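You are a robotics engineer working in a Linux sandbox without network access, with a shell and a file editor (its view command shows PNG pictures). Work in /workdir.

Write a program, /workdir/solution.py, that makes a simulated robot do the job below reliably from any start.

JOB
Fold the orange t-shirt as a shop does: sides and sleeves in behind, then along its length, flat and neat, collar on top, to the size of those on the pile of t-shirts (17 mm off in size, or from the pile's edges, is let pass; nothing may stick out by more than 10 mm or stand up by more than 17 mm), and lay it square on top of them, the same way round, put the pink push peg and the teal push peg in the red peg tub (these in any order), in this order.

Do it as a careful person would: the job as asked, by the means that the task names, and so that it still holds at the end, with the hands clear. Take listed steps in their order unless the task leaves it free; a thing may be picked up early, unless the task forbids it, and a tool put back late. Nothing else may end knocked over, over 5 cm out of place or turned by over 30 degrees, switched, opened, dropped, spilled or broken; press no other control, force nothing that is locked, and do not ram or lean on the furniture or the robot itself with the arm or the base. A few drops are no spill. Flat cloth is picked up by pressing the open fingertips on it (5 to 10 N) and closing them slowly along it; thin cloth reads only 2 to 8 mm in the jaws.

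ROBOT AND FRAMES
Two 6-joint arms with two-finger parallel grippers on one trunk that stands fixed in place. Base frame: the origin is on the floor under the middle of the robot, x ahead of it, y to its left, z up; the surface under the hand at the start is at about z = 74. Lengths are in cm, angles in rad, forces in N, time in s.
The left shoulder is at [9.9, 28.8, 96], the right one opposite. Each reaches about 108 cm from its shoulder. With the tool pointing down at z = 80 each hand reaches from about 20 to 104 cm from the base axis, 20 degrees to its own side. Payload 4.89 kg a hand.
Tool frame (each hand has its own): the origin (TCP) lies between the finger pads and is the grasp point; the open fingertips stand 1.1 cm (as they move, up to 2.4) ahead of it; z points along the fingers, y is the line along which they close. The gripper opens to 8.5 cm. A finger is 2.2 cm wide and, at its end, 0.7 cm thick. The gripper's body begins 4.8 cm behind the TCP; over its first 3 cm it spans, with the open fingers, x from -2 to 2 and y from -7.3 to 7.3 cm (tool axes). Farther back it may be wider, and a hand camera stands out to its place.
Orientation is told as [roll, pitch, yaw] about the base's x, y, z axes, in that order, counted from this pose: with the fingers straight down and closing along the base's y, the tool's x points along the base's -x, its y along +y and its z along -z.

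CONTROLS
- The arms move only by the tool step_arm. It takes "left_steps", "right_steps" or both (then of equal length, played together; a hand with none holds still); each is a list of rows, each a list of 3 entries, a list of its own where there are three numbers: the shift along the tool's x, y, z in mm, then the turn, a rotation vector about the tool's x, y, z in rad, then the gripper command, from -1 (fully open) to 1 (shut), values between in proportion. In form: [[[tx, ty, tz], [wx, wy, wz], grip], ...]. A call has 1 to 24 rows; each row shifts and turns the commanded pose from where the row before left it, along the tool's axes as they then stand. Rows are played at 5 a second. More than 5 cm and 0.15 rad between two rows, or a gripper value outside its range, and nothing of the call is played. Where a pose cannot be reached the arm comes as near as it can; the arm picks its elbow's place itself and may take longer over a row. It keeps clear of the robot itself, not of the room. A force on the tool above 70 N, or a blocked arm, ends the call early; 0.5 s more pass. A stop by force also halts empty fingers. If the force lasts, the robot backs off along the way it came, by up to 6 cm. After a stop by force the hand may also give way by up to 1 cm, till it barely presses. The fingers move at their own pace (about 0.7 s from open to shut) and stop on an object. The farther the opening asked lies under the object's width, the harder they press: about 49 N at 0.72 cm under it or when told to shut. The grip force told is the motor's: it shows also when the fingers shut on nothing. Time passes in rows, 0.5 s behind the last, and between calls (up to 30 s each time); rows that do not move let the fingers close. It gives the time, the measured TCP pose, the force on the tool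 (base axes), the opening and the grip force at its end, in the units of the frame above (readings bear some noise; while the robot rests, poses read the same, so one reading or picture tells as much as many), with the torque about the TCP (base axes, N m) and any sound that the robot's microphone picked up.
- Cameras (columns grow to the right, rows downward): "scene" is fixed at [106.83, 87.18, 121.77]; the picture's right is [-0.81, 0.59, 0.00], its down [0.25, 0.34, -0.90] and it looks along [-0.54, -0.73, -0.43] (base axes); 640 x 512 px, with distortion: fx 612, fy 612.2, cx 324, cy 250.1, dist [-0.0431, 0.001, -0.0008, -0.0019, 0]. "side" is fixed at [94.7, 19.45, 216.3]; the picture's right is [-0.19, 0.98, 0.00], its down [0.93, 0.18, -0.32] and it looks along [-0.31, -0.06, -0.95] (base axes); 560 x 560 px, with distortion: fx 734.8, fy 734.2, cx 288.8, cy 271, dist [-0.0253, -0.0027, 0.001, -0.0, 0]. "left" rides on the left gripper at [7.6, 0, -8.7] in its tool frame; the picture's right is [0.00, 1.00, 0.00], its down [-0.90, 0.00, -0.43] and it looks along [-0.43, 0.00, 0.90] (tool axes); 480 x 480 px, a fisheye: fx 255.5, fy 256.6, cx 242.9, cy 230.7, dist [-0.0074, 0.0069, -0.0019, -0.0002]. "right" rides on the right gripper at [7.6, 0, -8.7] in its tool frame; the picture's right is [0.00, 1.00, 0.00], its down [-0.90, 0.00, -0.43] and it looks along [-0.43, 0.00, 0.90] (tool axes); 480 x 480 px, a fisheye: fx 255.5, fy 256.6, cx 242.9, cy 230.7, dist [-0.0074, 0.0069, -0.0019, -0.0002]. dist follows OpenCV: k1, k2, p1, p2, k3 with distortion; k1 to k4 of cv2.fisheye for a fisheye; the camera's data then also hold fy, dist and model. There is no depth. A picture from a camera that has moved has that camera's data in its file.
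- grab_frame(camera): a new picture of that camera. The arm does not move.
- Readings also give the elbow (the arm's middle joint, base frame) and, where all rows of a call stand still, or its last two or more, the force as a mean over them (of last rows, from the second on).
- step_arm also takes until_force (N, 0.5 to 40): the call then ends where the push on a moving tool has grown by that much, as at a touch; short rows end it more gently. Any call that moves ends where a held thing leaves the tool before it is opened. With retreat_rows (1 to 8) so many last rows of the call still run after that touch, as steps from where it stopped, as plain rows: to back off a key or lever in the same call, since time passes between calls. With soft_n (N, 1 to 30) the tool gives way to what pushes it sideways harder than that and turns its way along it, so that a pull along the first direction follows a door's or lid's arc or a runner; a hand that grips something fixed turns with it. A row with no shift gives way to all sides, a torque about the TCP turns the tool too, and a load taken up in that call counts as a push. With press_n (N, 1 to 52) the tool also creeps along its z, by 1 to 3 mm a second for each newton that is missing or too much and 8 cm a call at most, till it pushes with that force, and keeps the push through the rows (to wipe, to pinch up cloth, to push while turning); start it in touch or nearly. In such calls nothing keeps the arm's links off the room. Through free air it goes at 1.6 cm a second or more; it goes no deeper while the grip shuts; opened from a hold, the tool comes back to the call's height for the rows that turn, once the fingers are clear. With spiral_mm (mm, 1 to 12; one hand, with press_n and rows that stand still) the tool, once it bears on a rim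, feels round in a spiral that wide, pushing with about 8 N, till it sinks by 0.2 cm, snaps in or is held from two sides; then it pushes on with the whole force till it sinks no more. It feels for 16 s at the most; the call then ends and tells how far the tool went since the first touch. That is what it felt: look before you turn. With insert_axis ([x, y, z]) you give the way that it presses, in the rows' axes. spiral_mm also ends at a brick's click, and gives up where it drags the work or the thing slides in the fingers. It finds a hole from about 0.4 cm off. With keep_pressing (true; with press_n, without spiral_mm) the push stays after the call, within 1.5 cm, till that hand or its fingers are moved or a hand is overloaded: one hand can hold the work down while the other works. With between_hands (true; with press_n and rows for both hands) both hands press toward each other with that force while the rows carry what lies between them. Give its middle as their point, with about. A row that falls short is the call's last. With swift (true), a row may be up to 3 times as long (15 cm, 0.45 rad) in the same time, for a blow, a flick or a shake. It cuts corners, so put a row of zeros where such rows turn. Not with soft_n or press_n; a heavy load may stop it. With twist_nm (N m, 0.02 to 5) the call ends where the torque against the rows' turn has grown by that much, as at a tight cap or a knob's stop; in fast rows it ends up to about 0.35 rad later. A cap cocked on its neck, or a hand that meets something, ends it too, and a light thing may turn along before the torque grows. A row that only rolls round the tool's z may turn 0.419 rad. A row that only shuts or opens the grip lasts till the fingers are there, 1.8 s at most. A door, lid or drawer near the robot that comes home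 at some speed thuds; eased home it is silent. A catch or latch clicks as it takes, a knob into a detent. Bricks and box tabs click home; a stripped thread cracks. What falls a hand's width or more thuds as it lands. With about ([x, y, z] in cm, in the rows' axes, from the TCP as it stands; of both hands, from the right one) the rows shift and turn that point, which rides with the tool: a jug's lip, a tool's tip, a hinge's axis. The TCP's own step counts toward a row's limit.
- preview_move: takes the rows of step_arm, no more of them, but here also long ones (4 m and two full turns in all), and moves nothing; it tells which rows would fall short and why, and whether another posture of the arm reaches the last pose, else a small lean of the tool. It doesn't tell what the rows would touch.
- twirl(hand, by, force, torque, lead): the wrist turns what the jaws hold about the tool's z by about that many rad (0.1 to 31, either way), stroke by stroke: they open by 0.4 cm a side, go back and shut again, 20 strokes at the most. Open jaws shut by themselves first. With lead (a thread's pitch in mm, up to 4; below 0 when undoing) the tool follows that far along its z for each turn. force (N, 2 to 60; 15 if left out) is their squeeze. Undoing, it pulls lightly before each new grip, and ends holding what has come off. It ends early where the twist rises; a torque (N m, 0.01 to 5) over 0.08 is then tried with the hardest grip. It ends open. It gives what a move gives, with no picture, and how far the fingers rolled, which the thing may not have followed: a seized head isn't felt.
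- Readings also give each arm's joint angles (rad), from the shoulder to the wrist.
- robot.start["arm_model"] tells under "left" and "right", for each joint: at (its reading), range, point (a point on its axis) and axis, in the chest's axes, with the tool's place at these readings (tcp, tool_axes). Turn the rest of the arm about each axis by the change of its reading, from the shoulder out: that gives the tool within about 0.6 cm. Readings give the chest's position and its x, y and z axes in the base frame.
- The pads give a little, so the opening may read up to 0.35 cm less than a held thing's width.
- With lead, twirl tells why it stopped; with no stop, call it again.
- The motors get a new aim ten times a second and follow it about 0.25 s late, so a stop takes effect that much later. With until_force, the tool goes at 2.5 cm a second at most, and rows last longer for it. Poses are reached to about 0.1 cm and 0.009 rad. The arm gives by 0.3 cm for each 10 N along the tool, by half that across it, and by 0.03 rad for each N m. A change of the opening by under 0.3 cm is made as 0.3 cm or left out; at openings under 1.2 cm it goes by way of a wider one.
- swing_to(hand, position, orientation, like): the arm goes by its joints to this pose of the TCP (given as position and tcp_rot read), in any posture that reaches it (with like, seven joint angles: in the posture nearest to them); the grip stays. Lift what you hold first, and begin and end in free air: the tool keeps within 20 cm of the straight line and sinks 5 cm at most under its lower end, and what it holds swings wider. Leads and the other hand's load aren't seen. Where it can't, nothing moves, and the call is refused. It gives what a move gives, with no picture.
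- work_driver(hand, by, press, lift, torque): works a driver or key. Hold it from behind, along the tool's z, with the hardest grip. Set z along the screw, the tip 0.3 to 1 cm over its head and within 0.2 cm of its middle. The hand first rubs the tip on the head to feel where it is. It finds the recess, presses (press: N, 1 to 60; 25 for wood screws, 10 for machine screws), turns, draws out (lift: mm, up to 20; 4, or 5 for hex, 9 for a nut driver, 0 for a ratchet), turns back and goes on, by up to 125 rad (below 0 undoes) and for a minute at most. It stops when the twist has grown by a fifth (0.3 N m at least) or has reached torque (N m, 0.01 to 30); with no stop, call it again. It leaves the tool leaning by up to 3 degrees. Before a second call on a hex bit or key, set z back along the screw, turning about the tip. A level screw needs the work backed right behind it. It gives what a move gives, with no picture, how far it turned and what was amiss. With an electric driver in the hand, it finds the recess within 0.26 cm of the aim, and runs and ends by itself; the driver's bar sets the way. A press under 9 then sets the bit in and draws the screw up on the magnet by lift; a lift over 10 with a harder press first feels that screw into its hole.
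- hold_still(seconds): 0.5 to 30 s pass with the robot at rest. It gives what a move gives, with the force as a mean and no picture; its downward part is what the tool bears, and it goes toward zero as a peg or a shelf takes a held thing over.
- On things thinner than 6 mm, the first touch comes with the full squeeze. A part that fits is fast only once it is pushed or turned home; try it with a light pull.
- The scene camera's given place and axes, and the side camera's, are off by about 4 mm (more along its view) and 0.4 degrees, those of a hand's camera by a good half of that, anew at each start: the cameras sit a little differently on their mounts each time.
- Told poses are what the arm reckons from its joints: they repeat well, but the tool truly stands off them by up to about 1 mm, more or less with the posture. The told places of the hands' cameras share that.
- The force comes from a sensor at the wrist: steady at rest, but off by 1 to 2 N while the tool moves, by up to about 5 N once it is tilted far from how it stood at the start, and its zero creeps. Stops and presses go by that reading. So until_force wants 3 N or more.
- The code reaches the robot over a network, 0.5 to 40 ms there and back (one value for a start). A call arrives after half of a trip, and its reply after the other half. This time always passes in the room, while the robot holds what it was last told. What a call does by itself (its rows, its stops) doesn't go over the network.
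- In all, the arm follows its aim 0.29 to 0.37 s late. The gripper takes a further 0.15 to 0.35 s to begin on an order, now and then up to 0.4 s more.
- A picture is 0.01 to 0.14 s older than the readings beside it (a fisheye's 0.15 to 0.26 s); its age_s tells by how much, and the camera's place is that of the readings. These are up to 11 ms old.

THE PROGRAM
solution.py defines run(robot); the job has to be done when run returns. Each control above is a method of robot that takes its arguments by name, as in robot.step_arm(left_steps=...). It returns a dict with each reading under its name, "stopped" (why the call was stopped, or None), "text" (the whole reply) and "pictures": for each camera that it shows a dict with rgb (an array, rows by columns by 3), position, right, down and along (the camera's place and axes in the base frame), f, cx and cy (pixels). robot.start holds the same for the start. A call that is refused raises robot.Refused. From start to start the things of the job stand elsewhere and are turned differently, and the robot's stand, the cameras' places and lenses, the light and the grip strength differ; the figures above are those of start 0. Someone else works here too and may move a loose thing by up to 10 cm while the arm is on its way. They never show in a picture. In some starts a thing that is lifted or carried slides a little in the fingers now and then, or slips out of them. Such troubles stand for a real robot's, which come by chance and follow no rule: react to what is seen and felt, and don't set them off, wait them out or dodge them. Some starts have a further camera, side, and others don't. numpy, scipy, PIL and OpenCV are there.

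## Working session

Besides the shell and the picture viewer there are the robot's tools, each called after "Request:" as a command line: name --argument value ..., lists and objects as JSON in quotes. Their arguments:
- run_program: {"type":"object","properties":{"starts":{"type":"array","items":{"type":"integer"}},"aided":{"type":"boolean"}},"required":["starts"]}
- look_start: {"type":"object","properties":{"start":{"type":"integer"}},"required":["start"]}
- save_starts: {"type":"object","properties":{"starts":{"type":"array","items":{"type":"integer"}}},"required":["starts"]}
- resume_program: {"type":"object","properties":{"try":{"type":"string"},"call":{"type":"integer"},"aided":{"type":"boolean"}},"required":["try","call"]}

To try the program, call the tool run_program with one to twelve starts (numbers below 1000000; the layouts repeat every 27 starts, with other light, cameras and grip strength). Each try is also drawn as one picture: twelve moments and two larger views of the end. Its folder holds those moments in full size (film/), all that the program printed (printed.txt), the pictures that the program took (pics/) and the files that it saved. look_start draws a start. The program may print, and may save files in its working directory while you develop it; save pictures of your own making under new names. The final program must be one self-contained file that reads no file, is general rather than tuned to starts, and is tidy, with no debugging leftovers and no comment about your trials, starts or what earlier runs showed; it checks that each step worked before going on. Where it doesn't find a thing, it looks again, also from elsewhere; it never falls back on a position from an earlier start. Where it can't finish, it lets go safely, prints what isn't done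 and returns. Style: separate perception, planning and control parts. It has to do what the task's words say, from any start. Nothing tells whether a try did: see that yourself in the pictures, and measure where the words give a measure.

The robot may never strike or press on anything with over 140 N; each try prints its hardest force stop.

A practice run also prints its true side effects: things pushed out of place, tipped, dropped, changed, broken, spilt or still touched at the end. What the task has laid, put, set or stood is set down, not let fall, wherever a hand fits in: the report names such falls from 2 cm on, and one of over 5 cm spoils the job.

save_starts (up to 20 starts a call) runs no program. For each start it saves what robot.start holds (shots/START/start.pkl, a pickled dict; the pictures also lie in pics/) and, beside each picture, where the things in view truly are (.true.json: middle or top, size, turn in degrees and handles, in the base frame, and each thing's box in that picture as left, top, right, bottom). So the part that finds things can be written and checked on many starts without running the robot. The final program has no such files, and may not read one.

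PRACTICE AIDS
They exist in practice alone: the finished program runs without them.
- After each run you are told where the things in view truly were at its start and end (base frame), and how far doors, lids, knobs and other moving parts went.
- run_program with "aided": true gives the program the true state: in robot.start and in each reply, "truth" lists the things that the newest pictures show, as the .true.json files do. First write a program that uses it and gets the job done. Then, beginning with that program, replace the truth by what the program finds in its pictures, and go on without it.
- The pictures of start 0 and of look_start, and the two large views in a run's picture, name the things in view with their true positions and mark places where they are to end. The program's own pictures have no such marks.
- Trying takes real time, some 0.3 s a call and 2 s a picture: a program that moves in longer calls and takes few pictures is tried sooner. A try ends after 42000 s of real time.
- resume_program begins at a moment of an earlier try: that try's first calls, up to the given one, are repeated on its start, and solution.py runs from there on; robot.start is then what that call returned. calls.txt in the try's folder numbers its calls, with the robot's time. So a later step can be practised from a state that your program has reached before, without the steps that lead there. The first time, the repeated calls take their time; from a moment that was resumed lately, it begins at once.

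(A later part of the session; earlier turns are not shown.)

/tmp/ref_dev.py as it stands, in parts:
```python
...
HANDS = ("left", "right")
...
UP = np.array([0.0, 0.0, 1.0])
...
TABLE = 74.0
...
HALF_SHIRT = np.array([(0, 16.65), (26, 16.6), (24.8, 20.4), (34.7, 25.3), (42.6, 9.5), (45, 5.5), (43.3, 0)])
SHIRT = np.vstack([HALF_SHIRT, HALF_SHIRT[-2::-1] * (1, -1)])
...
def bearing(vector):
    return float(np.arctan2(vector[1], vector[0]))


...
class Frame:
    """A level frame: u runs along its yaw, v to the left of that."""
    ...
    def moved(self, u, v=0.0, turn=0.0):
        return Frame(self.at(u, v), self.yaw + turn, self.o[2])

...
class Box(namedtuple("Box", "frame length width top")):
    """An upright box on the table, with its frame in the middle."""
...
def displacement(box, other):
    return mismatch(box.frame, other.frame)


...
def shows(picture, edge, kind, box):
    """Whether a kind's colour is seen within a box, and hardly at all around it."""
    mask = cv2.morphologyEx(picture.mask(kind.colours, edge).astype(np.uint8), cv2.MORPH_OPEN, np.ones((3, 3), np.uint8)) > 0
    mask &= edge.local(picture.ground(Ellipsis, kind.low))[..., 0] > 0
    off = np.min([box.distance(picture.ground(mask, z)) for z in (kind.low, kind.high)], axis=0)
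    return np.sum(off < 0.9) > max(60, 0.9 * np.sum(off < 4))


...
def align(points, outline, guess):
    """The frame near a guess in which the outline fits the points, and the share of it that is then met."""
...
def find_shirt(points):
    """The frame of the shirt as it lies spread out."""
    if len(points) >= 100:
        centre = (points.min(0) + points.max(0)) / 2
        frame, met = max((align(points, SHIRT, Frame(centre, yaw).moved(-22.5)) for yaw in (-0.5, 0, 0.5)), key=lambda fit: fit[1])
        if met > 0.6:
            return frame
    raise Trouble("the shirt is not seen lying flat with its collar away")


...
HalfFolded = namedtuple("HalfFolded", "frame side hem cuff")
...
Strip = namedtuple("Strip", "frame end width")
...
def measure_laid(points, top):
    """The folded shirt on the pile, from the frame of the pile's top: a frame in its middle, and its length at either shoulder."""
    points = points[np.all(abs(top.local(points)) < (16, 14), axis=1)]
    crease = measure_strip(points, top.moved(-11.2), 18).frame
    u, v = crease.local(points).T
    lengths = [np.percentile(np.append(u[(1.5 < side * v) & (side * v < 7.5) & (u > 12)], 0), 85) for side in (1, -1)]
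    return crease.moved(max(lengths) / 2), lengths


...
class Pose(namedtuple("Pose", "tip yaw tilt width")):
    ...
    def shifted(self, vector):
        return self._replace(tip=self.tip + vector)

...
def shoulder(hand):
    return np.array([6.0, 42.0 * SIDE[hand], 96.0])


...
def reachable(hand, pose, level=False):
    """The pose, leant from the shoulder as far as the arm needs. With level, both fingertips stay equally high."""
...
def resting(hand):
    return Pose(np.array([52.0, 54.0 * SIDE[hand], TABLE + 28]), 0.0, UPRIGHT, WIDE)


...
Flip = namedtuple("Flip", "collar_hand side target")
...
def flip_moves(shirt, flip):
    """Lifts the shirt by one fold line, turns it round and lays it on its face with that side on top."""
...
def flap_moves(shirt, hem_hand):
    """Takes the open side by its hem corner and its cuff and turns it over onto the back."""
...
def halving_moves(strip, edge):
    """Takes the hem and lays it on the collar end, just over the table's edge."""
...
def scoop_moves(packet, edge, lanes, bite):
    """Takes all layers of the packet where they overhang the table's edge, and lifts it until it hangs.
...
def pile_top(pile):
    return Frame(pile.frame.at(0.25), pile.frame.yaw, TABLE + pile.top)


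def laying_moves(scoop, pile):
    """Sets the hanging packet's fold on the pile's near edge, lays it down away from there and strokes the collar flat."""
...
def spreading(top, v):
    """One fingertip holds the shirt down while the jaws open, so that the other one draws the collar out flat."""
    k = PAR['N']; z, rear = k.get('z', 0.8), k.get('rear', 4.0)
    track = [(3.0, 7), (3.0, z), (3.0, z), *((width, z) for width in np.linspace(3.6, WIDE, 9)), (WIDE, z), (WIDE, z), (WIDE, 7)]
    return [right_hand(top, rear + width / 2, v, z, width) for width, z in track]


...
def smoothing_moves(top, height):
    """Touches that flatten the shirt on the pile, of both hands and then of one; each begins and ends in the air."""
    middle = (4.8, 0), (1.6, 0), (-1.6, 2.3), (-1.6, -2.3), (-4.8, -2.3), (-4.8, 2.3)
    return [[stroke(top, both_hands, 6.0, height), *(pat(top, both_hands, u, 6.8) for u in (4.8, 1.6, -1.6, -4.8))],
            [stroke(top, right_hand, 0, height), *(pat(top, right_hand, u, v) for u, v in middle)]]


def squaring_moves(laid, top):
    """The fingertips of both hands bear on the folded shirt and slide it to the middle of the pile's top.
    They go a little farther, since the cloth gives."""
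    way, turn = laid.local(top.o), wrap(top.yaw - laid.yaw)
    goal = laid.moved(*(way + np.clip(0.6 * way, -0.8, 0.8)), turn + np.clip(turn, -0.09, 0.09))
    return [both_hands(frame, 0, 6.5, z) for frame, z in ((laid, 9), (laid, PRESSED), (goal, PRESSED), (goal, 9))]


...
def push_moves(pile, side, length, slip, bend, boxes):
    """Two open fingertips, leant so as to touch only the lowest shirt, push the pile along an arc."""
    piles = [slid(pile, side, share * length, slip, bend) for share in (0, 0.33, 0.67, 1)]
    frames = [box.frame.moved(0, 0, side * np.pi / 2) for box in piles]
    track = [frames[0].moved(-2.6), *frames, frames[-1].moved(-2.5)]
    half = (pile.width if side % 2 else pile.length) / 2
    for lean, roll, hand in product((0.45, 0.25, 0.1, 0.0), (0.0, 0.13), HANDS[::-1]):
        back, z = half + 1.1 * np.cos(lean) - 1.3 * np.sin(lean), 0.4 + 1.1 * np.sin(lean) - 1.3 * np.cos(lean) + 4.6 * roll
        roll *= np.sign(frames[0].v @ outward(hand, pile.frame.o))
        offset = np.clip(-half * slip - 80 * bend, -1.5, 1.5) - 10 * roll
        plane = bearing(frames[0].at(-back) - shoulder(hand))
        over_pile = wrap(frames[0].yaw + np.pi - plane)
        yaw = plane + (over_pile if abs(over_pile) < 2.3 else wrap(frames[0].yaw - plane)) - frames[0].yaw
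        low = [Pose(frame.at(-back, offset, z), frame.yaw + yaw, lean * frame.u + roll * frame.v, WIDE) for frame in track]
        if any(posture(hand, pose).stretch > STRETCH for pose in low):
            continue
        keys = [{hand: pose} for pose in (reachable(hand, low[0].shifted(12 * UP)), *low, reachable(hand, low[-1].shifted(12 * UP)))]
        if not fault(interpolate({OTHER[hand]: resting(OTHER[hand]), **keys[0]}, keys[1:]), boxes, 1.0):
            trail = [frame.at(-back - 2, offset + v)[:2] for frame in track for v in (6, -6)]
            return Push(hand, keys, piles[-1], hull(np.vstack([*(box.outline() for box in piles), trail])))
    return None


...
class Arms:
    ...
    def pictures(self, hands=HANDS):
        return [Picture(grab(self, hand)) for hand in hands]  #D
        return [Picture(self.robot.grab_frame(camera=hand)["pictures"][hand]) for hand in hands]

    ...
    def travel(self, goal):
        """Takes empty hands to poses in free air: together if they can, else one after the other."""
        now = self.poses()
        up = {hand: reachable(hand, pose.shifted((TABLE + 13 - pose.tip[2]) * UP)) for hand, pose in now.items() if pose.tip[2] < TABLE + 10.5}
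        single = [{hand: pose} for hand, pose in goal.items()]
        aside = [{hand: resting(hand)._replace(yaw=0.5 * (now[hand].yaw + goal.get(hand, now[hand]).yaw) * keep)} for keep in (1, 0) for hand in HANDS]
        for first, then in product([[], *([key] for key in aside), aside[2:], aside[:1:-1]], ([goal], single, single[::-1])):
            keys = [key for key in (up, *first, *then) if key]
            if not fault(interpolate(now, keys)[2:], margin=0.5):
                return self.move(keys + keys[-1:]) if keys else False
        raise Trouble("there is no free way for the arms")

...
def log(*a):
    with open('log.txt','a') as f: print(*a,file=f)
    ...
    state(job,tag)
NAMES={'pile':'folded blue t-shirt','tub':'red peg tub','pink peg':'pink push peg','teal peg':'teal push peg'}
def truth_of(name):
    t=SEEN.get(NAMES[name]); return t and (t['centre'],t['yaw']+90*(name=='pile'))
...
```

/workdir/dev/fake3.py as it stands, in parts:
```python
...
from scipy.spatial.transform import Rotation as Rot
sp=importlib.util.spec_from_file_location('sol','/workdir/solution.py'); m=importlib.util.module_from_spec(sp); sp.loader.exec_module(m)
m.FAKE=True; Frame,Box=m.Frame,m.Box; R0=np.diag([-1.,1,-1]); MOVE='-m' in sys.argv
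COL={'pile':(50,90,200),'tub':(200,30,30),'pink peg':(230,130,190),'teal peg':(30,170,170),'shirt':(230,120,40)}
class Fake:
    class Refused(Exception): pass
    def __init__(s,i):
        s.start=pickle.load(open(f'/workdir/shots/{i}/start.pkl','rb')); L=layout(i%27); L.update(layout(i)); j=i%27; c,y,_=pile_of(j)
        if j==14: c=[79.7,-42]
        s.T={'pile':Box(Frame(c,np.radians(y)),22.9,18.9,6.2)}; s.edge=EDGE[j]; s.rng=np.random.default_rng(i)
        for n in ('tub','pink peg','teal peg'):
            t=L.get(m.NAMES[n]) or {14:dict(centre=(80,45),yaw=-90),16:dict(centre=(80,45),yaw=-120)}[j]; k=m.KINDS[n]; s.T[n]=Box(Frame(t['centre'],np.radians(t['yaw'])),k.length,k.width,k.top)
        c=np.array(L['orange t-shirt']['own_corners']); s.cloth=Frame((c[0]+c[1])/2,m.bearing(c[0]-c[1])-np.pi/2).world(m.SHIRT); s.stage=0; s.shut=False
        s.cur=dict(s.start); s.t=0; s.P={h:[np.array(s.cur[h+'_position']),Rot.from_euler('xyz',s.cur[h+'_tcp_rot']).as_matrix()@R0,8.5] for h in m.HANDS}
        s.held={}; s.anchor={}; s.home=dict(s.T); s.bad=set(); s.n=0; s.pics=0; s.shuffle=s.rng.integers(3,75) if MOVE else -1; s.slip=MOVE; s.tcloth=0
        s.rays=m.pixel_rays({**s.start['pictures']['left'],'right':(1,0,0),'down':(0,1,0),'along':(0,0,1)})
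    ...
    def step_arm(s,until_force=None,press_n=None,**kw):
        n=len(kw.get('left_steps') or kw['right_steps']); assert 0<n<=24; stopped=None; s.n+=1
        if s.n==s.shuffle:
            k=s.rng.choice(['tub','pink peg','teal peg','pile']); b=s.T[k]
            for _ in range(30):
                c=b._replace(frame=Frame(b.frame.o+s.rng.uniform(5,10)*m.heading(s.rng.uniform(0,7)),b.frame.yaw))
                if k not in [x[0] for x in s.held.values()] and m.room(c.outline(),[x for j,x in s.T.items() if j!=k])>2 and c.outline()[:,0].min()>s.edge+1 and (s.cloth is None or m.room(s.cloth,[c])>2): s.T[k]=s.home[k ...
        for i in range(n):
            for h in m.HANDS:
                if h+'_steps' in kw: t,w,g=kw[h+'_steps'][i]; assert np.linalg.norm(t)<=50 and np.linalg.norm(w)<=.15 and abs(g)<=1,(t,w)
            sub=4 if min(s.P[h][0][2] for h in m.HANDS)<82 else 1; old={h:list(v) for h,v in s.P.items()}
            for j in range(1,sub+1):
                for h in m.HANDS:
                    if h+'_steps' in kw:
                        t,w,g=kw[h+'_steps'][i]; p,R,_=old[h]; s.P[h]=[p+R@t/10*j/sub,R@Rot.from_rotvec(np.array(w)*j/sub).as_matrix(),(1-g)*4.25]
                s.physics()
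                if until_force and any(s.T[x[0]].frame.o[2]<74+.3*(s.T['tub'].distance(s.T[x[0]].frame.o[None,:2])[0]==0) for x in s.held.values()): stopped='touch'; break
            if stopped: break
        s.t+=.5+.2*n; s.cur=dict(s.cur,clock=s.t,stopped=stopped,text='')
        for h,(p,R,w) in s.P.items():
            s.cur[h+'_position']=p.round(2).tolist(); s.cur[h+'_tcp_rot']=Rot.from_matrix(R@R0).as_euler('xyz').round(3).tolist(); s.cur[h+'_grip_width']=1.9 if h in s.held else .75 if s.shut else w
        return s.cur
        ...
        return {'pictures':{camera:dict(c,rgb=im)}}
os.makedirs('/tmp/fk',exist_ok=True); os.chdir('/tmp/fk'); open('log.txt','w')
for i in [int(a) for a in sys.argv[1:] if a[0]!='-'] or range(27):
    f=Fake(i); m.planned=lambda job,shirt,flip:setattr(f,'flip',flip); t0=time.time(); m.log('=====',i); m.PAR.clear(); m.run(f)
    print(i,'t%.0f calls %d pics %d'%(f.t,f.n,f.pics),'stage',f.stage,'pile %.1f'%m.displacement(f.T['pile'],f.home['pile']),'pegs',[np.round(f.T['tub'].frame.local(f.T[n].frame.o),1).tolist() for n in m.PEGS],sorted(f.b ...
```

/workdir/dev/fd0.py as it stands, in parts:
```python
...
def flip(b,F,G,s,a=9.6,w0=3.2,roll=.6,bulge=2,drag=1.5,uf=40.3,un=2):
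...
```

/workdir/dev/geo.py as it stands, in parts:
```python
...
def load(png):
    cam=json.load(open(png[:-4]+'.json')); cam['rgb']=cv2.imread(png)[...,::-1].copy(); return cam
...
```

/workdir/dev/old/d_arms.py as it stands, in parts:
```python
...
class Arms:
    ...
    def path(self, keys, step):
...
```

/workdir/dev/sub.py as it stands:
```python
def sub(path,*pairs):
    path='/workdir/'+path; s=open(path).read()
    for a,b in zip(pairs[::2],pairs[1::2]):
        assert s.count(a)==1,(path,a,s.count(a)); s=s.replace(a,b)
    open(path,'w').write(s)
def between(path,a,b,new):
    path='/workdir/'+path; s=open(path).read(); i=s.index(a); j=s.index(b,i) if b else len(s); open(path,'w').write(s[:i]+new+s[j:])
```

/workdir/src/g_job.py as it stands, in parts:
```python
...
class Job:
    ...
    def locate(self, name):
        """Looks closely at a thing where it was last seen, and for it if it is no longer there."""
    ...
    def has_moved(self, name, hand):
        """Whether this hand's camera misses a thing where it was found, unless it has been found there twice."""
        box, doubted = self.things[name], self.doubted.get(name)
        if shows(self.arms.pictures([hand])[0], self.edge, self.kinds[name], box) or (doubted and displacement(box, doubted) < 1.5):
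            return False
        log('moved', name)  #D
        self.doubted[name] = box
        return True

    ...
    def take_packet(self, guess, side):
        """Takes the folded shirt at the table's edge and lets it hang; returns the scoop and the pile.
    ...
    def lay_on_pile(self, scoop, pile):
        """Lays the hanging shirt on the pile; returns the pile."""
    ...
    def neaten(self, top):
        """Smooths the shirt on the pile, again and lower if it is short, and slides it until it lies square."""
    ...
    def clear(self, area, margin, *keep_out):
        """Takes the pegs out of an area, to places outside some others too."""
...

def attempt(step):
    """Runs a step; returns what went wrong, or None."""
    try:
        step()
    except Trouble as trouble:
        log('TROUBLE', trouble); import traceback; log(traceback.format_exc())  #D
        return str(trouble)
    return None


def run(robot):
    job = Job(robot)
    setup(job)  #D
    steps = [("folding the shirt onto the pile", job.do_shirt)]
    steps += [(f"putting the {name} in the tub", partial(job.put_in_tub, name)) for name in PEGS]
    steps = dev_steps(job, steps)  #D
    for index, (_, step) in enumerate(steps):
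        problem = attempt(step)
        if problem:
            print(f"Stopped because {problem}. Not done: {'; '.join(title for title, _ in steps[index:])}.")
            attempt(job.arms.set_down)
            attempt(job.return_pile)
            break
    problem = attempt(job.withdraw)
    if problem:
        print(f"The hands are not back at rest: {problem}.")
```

```bash
cd /workdir && PYTHONPATH=dev python3 - <<'E'
from sub import *
sub('fin/b_see.py','''        frame, met = max((align(points, SHIRT, Frame(centre, yaw).moved(-22.5)) for yaw in (-0.5, 0, 0.5)), key=lambda fit: fit[1])
''','''        fits = [align(points, SHIRT, Frame(centre, yaw).moved(-22.5)) for yaw in (-0.5, 0, 0.5)]
        frame, met = max(fits, key=lambda fit: fit[1])
''','''"""The folded shirt on the pile, from the frame of the pile's top: a frame in its middle, and its length at either shoulder."""''','''"""The folded shirt near the frame of the pile's top: a frame in its middle, and its length at either shoulder."""''')
sub('fin/e_plan.py','''        keys = [{hand: pose} for pose in (reachable(hand, low[0].shifted(12 * UP)), *low, reachable(hand, low[-1].shifted(12 * UP)))]
''','''        before, after = (reachable(hand, pose.shifted(12 * UP)) for pose in (low[0], low[-1]))
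        keys = [{hand: pose} for pose in (before, *low, after)]
''')
sub('fin/f_arms.py','''        up = {hand: reachable(hand, pose.shifted((TABLE + 13 - pose.tip[2]) * UP)) for hand, pose in now.items() if pose.tip[2] < TABLE + 10.5}
''','''        up = {hand: reachable(hand, pose.shifted((TABLE + 13 - pose.tip[2]) * UP))
              for hand, pose in now.items() if pose.tip[2] < TABLE + 10.5}
''','''        aside = [{hand: resting(hand)._replace(yaw=0.5 * (now[hand].yaw + goal.get(hand, now[hand]).yaw) * keep)} for keep in (1, 0) for hand in HANDS]
''','''        halfway = {hand: (now[hand].yaw + goal.get(hand, now[hand]).yaw) / 2 for hand in HANDS}
        aside = [{hand: resting(hand)._replace(yaw=share * halfway[hand])} for share in (1, 0) for hand in HANDS]
''')
sub('fin/g_job.py','''        if shows(self.arms.pictures([hand])[0], self.edge, self.kinds[name], box) or (doubted and displacement(box, doubted) < 1.5):
''','''        seen = shows(self.arms.pictures([hand])[0], self.edge, self.kinds[name], box)
        if seen or (doubted and displacement(box, doubted) < 1.5):
''')
between('fin/g_job.py','def attempt(step):','def run(robot):','''def failure(step):
    """Runs a step; returns what went wrong, or None. No fault gets past, since the hands still have to let go."""
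    try:
        step()
    except Trouble as trouble:
        return str(trouble)
    except Exception as error:
        return f"of an unexpected fault ({error!r})"
    return None


''')
s=open('fin/g_job.py').read().replace('= attempt(','= failure(').replace(' attempt(job',' failure(job'); open('fin/g_job.py','w').write(s)
t=open('dev/old/fake3_dev.py').read()
t=t.replace("'/workdir/solution.py'","os.environ.get('SOL','/workdir/solution.py')").replace("m.NAMES[n]","NAMES[n]").replace("class Fake:","NAMES={'pile':'folded blue t-shirt','tub':'red peg tub','pink peg':'pink push peg','teal peg':'teal push peg'}\nclass Fake:")
t=t.replace("f=Fake(i); m.planned=lambda job,shirt,flip:setattr(f,'flip',flip); t0=time.time(); m.log('=====',i); m.PAR.clear(); m.run(f)","f=Fake(i); f.rows=[]; m.plan_flip=lambda *a:(setattr(f,'flip',PF(*a)),f.flip)[1]; t0=time.time(); m.run(f); pickle.dump(f.rows,open(f'/tmp/fk/{os.path.basename(m.__file__)}_{i}.pk','wb'))")
t=t.replace("os.makedirs('/tmp/fk'","PF=m.plan_flip; os.makedirs('/tmp/fk'").replace("stopped=None; s.n+=1","stopped=None; s.n+=1; s.rows.append(kw)")
open('dev/fake3.py','w').write(t)
E
cat fin/[a-g]_*.py > /tmp/fin.py; sed -n '/def inspect/,$p' fin/g_job.py | tail -n 50
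(SOL=/tmp/fin.py python3 dev/fake3.py 0 1 5 8 10 14 17 22 25 > /tmp/f1.txt 2>&1 & SOL=/tmp/ref_dev.py python3 dev/fake3.py 0 1 5 8 10 14 17 22 25 > /tmp/f2.txt 2>&1; wait); cat /tmp/f1.txt /tmp/f2.txt
python3 - <<'E'
import pickle,numpy as np
for i in (0,1,5,8,10,14,17,22,25):
    a,b=(pickle.load(open(f'/tmp/fk/{n}.py_{i}.pk','rb')) for n in ('fin','ref_dev'))
    fl=lambda c:np.array([x for h in sorted(c) for r in c[h] for x in (*r[0],*r[1],r[2])])
    # the dev build has one more look, and splits one release
    A=[fl(c) for c in a]; B=[fl(c) for c in b]
    un=[k for k,x in enumerate(A) if not any(len(x)==len(y) and abs(x-y).max()<.02 for y in B)]
    print(i,len(A),len(B),'unmatched',un)
E
```

```text
        for _ in range(7):
            tub = self.locate("tub")
            hand = nearer_hand(tub.frame.o)
            if shows(self.arms.pictures([hand])[0], self.edge, KINDS[name], tub):
                return
            peg = self.locate(name)
            if peg_grip(hand, peg, self.boxes(name)):
                self.move_peg(name, hand, tub_place(peg, tub, self.boxes(name, "tub")), in_tub=True)
            else:
                self.shift_peg(name, [])
        raise Trouble(f"the {name} does not get into the tub")

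    # ------------------------------------------------------------ the whole

    def do_shirt(self):
        flip = self.turn_over()
        crease = self.halve(self.turn_in(flip))
        self.fetch_pile(packet_box(crease.moved(-19.5)))
        self.neaten(pile_top(self.lay_on_pile(*self.take_packet(crease, flip.side))))
        self.return_pile()

    def withdraw(self):
        self.arms.travel({hand: resting(hand) for hand in HANDS})


def failure(step):
    """Runs a step; returns what went wrong, or None. No fault gets past, since the hands still have to let go."""
    try:
        step()
    except Trouble as trouble:
        return str(trouble)
    except Exception as error:
        return f"of an unexpected fault ({error!r})"
    return None


def run(robot):
    job = Job(robot)
    steps = [("folding the shirt onto the pile", job.do_shirt)]
    steps += [(f"putting the {name} in the tub", partial(job.put_in_tub, name)) for name in PEGS]
    for index, (_, step) in enumerate(steps):
        problem = failure(step)
        if problem:
            print(f"Stopped because {problem}. Not done: {'; '.join(title for title, _ in steps[index:])}.")
            failure(job.arms.set_down)
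            failure(job.return_pile)
            break
    problem = failure(job.withdraw)
    if problem:
        print(f"The hands are not back at rest: {problem}.")
0 t203 calls 89 pics 31 stage 4 pile 0.0 pegs [[0.0, -1.9], [-0.0, 1.9]] [] 9s
1 t261 calls 113 pics 44 stage 4 pile 0.5 pegs [[0.0, -1.9], [0.0, 1.9]] [] 14s
5 t208 calls 88 pics 31 stage 4 pile 0.0 pegs [[-0.0, -1.9], [0.1, 1.9]] [] 11s
8 t254 calls 111 pics 41 stage 4 pile 0.9 pegs [[0.0, 1.9], [0.0, -2.0]] [] 11s
10 t265 calls 123 pics 49 stage 4 pile 2.9 pegs [[-0.0, 1.9], [0.0, -1.9]] [] 14s
14 t260 calls 116 pics 42 stage 4 pile 0.7 pegs [[0.0, -1.9], [-0.0, 1.9]] [] 11s
17 t264 calls 123 pics 49 stage 4 pile 1.7 pegs [[0.0, -1.9], [-0.0, 1.9]] [] 11s
22 t264 calls 119 pics 45 stage 4 pile 0.6 pegs [[0.0, 1.9], [0.1, -1.8]] [] 14s
25 t236 calls 107 pics 39 stage 4 pile 0.6 pegs [[0.0, 1.9], [0.0, -1.9]] [] 11s
0 t216 calls 92 pics 32 stage 4 pile 0.0 pegs [[0.0, -1.9], [-0.0, 1.9]] [] 9s
1 t272 calls 116 pics 45 stage 4 pile 0.5 pegs [[0.0, -1.9], [0.0, 1.9]] [] 13s
5 t221 calls 91 pics 32 stage 4 pile 0.0 pegs [[0.0, -1.9], [0.1, 1.9]] [] 11s
8 t265 calls 114 pics 42 stage 4 pile 1.0 pegs [[-0.0, 1.9], [0.0, -1.9]] [] 11s
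10 t307 calls 142 pics 57 stage 4 pile 0.8 pegs [[-0.1, 1.9], [0.0, -1.9]] [] 18s
14 t272 calls 119 pics 43 stage 4 pile 0.7 pegs [[-0.0, -1.9], [0.0, 1.9]] [] 13s
17 t278 calls 128 pics 52 stage 4 pile 1.7 pegs [[0.1, -1.9], [-0.0, 1.9]] [] 12s
22 t275 calls 122 pics 46 stage 4 pile 1.0 pegs [[-0.0, 1.9], [0.1, -1.9]] [] 14s
25 t248 calls 110 pics 40 stage 4 pile 0.6 pegs [[-0.0, 1.9], [-0.0, -1.9]] [] 11s
0 89 92 unmatched [22, 23, 25, 28, 29, 30, 31, 32, 33, 35, 36, 37, 38, 39, 40, 41, 42, 43, 44, 45, 46, 47, 48, 49, 51, 52, 53, 55, 56, 57, 58, 61, 62, 68, 69, 70, 71, 76, 77, 79, 80, 82, 83, 87, 88]
1 113 116 unmatched [22, 23, 25, 28, 29, 30, 31, 32, 34, 35, 37, 38, 40, 41, 42, 43, 44, 45, 46, 47, 48, 49, 50, 52, 53, 54, 55, 58, 59, 61, 62, 63, 64, 65, 66, 69, 70, 72, 74, 75, 76, 77, 79, 80, 81, 82, 83, 85, 89, 90, 91, 96, 97, 100, 101, 102, 104, 105, 106, 108, 112]
5 88 91 unmatched [22, 23, 24, 25, 28, 29, 30, 31, 32, 33, 35, 36, 37, 38, 39, 40, 41, 42, 43, 44, 45, 46, 47, 48, 49, 50, 51, 52, 54, 57, 58, 62, 68, 69, 70, 76, 80, 81]
8 111 114 unmatched [31, 32, 34, 37, 38, 39, 40, 41, 43, 44, 47, 48, 50, 53, 54, 55, 56, 57, 58, 59, 60, 61, 62, 63, 64, 66, 67, 68, 70, 71, 72, 73, 74, 75, 77, 78, 79, 81, 82, 83, 84, 85, 86, 88, 90, 91, 92, 93, 94, 96, 98, 99, 101, 102, 103, 104, 105, 106, 108]
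10 123 142 unmatched [31, 32, 34, 37, 38, 39, 40, 41, 42, 43, 44, 45, 46, 47, 49, 50, 51, 52, 53, 54, 55, 56, 57, 58, 59, 60, 61, 62, 63, 64, 65, 66, 68, 69, 70, 71, 73, 75, 76, 77, 80, 81, 82, 83, 84, 85, 86, 88, 89, 90, 91, 92, 93, 97, 98, 99, 100, 101, 102, 103, 104, 105, 110, 111, 112, 113, 114, 115, 116, 117, 122]
14 116 119 unmatched [31, 32, 33, 34, 37, 38, 39, 40, 41, 42, 43, 44, 45, 46, 48, 51, 53, 54, 56, 57, 58, 59, 60, 61, 62, 63, 64, 65, 66, 67, 68, 69, 71, 72, 73, 74, 76, 77, 78, 81, 83, 84, 85, 88, 90, 92, 94, 95, 96, 97, 99, 104, 105, 106, 107, 108, 111, 115]
17 123 128 unmatched [31, 32, 33, 34, 37, 38, 39, 40, 41, 42, 44, 46, 48, 49, 50, 51, 52, 53, 54, 55, 56, 57, 58, 59, 60, 61, 62, 63, 64, 65, 66, 67, 71, 73, 74, 75, 76, 77, 79, 80, 81, 82, 84, 85, 88, 89, 91, 92, 93, 98, 99, 100, 102, 103, 104, 105, 106, 108, 109, 110, 111, 112, 113, 114, 115, 116, 117, 120]
22 119 122 unmatched [31, 32, 34, 37, 38, 39, 40, 41, 42, 43, 44, 45, 46, 48, 49, 50, 51, 52, 53, 54, 55, 56, 57, 58, 59, 60, 61, 62, 63, 64, 65, 68, 69, 70, 71, 72, 73, 74, 75, 77, 78, 79, 80, 81, 84, 85, 86, 87, 88, 89, 92, 94, 95, 96, 98, 99, 101, 102, 106, 107, 109, 110, 111, 112, 113]
25 107 110 unmatched [22, 23, 24, 25, 28, 29, 30, 31, 32, 33, 34, 35, 36, 37, 38, 39, 43, 44, 45, 47, 48, 49, 50, 51, 52, 53, 54, 55, 56, 57, 58, 59, 60, 61, 64, 65, 68, 69, 70, 71, 72, 75, 76, 79, 80, 81, 83, 85, 86, 87, 89, 90, 95, 96, 97, 98, 99, 100, 101, 106]
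```

```bash
cd /workdir && python3 - <<'E'
import importlib.util,numpy as np
def L(p):
    sp=importlib.util.spec_from_file_location('s',p); m=importlib.util.module_from_spec(sp); sp.loader.exec_module(m); return m
def flat(x):
    if isinstance(x,dict): return [v for k in sorted(x) for v in flat(x[k])]
    if isinstance(x,(list,tuple)): return [v for y in x for v in flat(y)]
    return list(np.ravel(x))
def all_(m):
    F=m.Frame; edge=F((45.8,0),.01); out=[]
    for ch,side in (('left',1),('right',-1),('left',-1),('right',1)):
        t=edge.moved(37.3,4,np.pi); out.append(m.flip_moves(F((52,3),.1),m.Flip(ch,side,t)))
        i,o=m.HALF_SHIRT[2:4]*(1,side); hf=m.HalfFolded(t,side,16.1,t.moved(*(i+o)/2,m.bearing(side*(o-i))+.1)); out.append(m.flap_moves(hf,ch))
    st=m.Strip(t.moved(.3,0,.03),np.poly1d([.03,0]),np.poly1d([.02,17.5])); out.append(m.halving_moves(st,edge))
    sc=m.scoop_moves(st._replace(frame=t.moved(19.5)),edge,{'left':7.45,'right':6.0},.95); out.append(sc)
    pile=m.Box(F((70,-35),.2),22.9,18.9,6.2); top=m.pile_top(pile); out+=[m.laying_moves(sc,pile),m.smoothing_moves(top,3.2),m.spreading(top,6.3),m.squaring_moves(top.moved(1,.5,.1),top)]
    return out
for a,b in zip(all_(L('/tmp/fin.py')),all_(L('/tmp/ref_dev.py'))):
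    a,b=flat(a),flat(b); print(len(a),len(b),abs(np.array(a)-b).max())
E
(SOL=/tmp/fin.py timeout 550 python3 dev/fake3.py -m 2 3 4 6 7 9 11 12 13 > /tmp/f1.txt 2>&1 & SOL=/tmp/fin.py timeout 550 python3 dev/fake3.py -m 15 16 18 19 20 21 23 24 26 > /tmp/f2.txt 2>&1; wait); cat /tmp/f1.txt /tmp/f2.txt
```

```text
404 404 0.0
212 212 1.4210854715202004e-14
404 404 0.0
212 212 1.4210854715202004e-14
404 404 0.0
212 212 1.4210854715202004e-14
404 404 0.0
212 212 1.4210854715202004e-14
244 244 0.0
259 259 0.0
256 256 0.0
664 664 0.0
120 120 0.0
64 64 0.0
2 t261 calls 115 pics 44 stage 4 pile 0.8 pegs [[-0.0, -1.9], [0.0, 1.9]] ['(moved pink peg @4)', 'slipped'] 12s
3 t260 calls 120 pics 46 stage 4 pile 0.8 pegs [[0.0, -1.9], [-0.0, 1.9]] ['(moved tub @4)', 'slipped'] 12s
Stopped because an edge of the shirt is not where it should be. Not done: folding the shirt onto the pile; putting the pink peg in the tub; putting the teal peg in the tub.
4 t187 calls 79 pics 25 stage 4 pile 36.5 pegs [[19.5, 4.5], [73.8, 22.8]] ['(moved pile @4)'] 10s
6 t266 calls 121 pics 49 stage 4 pile 0.5 pegs [[-0.0, -1.9], [0.0, 1.9]] ['(moved teal peg @3)', 'slipped'] 9s
7 t244 calls 107 pics 41 stage 4 pile 0.6 pegs [[-0.0, -1.9], [-0.0, 1.9]] ['(moved teal peg @4)', 'slipped'] 10s
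9 t272 calls 126 pics 46 stage 4 pile 1.0 pegs [[-0.0, -1.9], [-0.0, 2.0]] ['(moved pile @1)', 'slipped'] 12s
11 t272 calls 124 pics 48 stage 4 pile 0.6 pegs [[0.0, 1.9], [0.0, -1.8]] ['(moved tub @0)', 'slipped'] 15s
12 t239 calls 105 pics 39 stage 4 pile 0.5 pegs [[-0.0, -1.9], [0.0, 1.9]] ['(moved pink peg @3)', 'slipped'] 10s
Stopped because an edge of the shirt is not where it should be. Not done: folding the shirt onto the pile; putting the pink peg in the tub; putting the teal peg in the tub.
13 t217 calls 97 pics 32 stage 4 pile 12.6 pegs [[19.2, -5.0], [45.8, 10.0]] ['(moved pile @3)', 'slipped'] 9s
15 t253 calls 117 pics 42 stage 4 pile 0.5 pegs [[0.0, -1.9], [0.0, 1.9]] ['(moved teal peg @4)', 'pile high', 'slipped'] 11s
16 t271 calls 129 pics 49 stage 4 pile 0.6 pegs [[0.0, -1.9], [-0.0, 1.9]] ['(moved teal peg @1)', 'slipped'] 12s
18 t257 calls 117 pics 45 stage 4 pile 0.7 pegs [[-0.0, -1.9], [0.0, 1.8]] ['(moved pink peg @4)', 'slipped'] 10s
19 t221 calls 97 pics 37 stage 4 pile 0.9 pegs [[-0.2, -4.8], [0.0, 1.9]] ['(moved pink peg @3)', 'slipped'] 8s
20 t254 calls 119 pics 44 stage 4 pile 0.0 pegs [[-0.0, -1.9], [0.0, 1.9]] ['(moved pink peg @4)', 'slipped'] 11s
21 t254 calls 116 pics 43 stage 4 pile 0.9 pegs [[0.0, 1.9], [0.0, -1.9]] ['(moved pile @1)', 'slipped'] 11s
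23 t272 calls 132 pics 52 stage 4 pile 0.5 pegs [[0.0, 1.9], [-0.0, -1.9]] ['(moved teal peg @0)', 'slipped'] 12s
24 t267 calls 120 pics 46 stage 4 pile 1.0 pegs [[0.0, 1.9], [-0.0, -1.9]] ['(moved pink peg @2)', 'slipped'] 13s
26 t278 calls 126 pics 47 stage 4 pile 0.8 pegs [[-0.0, -1.9], [-0.0, 1.9]] ['(moved pink peg @3)', 'slipped'] 12s
```

```bash
cd /workdir && PYTHONPATH=dev python3 - <<'E'
from sub import *
sub('fin/g_job.py','''        self.neaten(pile_top(self.lay_on_pile(*self.take_packet(crease, flip.side))))
''','''        pile = self.lay_on_pile(*self.take_packet(crease, flip.side))
        try:
            self.neaten(pile_top(pile))
        except Trouble:
            self.neaten(pile_top(self.locate("pile")))
''')
E
cat > dev/final.sh <<'E'
#!/bin/bash
cd /workdir; cat fin/[a-g]_*.py > solution.py; python3 -m py_compile solution.py && wc -l solution.py
E
chmod +x dev/final.sh; dev/final.sh
python3 - <<'E'
import ast,builtins,re
s=open('/workdir/solution.py').read(); t=ast.parse(s)
defs={n.name for n in ast.walk(t) if isinstance(n,(ast.FunctionDef,ast.ClassDef))}|{n.id for n in ast.walk(t) if isinstance(n,ast.Name) and isinstance(n.ctx,ast.Store)}|{a.arg for n in ast.walk(t) if isinstance(n,ast.arguments) for a in n.args+n.kwonlyargs+[x for x in (n.vararg,n.kwarg) if x]}|{(a.asname or a.name) for n in ast.walk(t) if isinstance(n,(ast.Import,ast.ImportFrom)) for a in n.names}|{n.name for n in ast.walk(t) if isinstance(n,ast.ExceptHandler)}
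used={n.id for n in ast.walk(t) if isinstance(n,ast.Name) and isinstance(n.ctx,ast.Load)}; attrs={n.attr for n in ast.walk(t) if isinstance(n,ast.Attribute)}
print('undefined',used-defs-set(dir(builtins))); print('unused',defs-used-attrs)
E
(timeout 550 python3 dev/fake3.py -m 4 13 0 1 > /tmp/f1.txt 2>&1 & timeout 550 python3 dev/fake3.py 3 11 12 21 > /tmp/f2.txt 2>&1; wait); cat /tmp/f1.txt /tmp/f2.txt; cp solution.py dev/old/final_a.py
```

```text
1456 solution.py
undefined set()
unused {'run', None, '_', '__init__'}
4 t316 calls 135 pics 49 stage 4 pile 36.5 pegs [[-0.0, -1.9], [0.0, 1.9]] ['(moved pile @4)', 'slipped'] 17s
13 t321 calls 140 pics 49 stage 4 pile 12.6 pegs [[0.0, -1.9], [0.0, 1.9]] ['(moved pile @3)', 'slipped'] 14s
0 t216 calls 98 pics 35 stage 4 pile 0.0 pegs [[0.1, -1.9], [0.0, 1.9]] ['(moved teal peg @4)', 'slipped'] 8s
1 t272 calls 120 pics 45 stage 4 pile 0.5 pegs [[0.0, -1.9], [0.0, 1.9]] ['(moved teal peg @3)', 'slipped'] 12s
3 t258 calls 119 pics 45 stage 4 pile 0.7 pegs [[-0.0, -1.9], [-0.0, 1.9]] [] 13s
11 t258 calls 115 pics 44 stage 4 pile 0.6 pegs [[0.0, 1.9], [0.0, -1.8]] [] 16s
12 t241 calls 107 pics 39 stage 4 pile 0.5 pegs [[0.0, -1.9], [-0.0, 1.9]] [] 13s
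21 t251 calls 116 pics 42 stage 4 pile 0.7 pegs [[0.0, 1.9], [0.0, -1.9]] [] 11s
```

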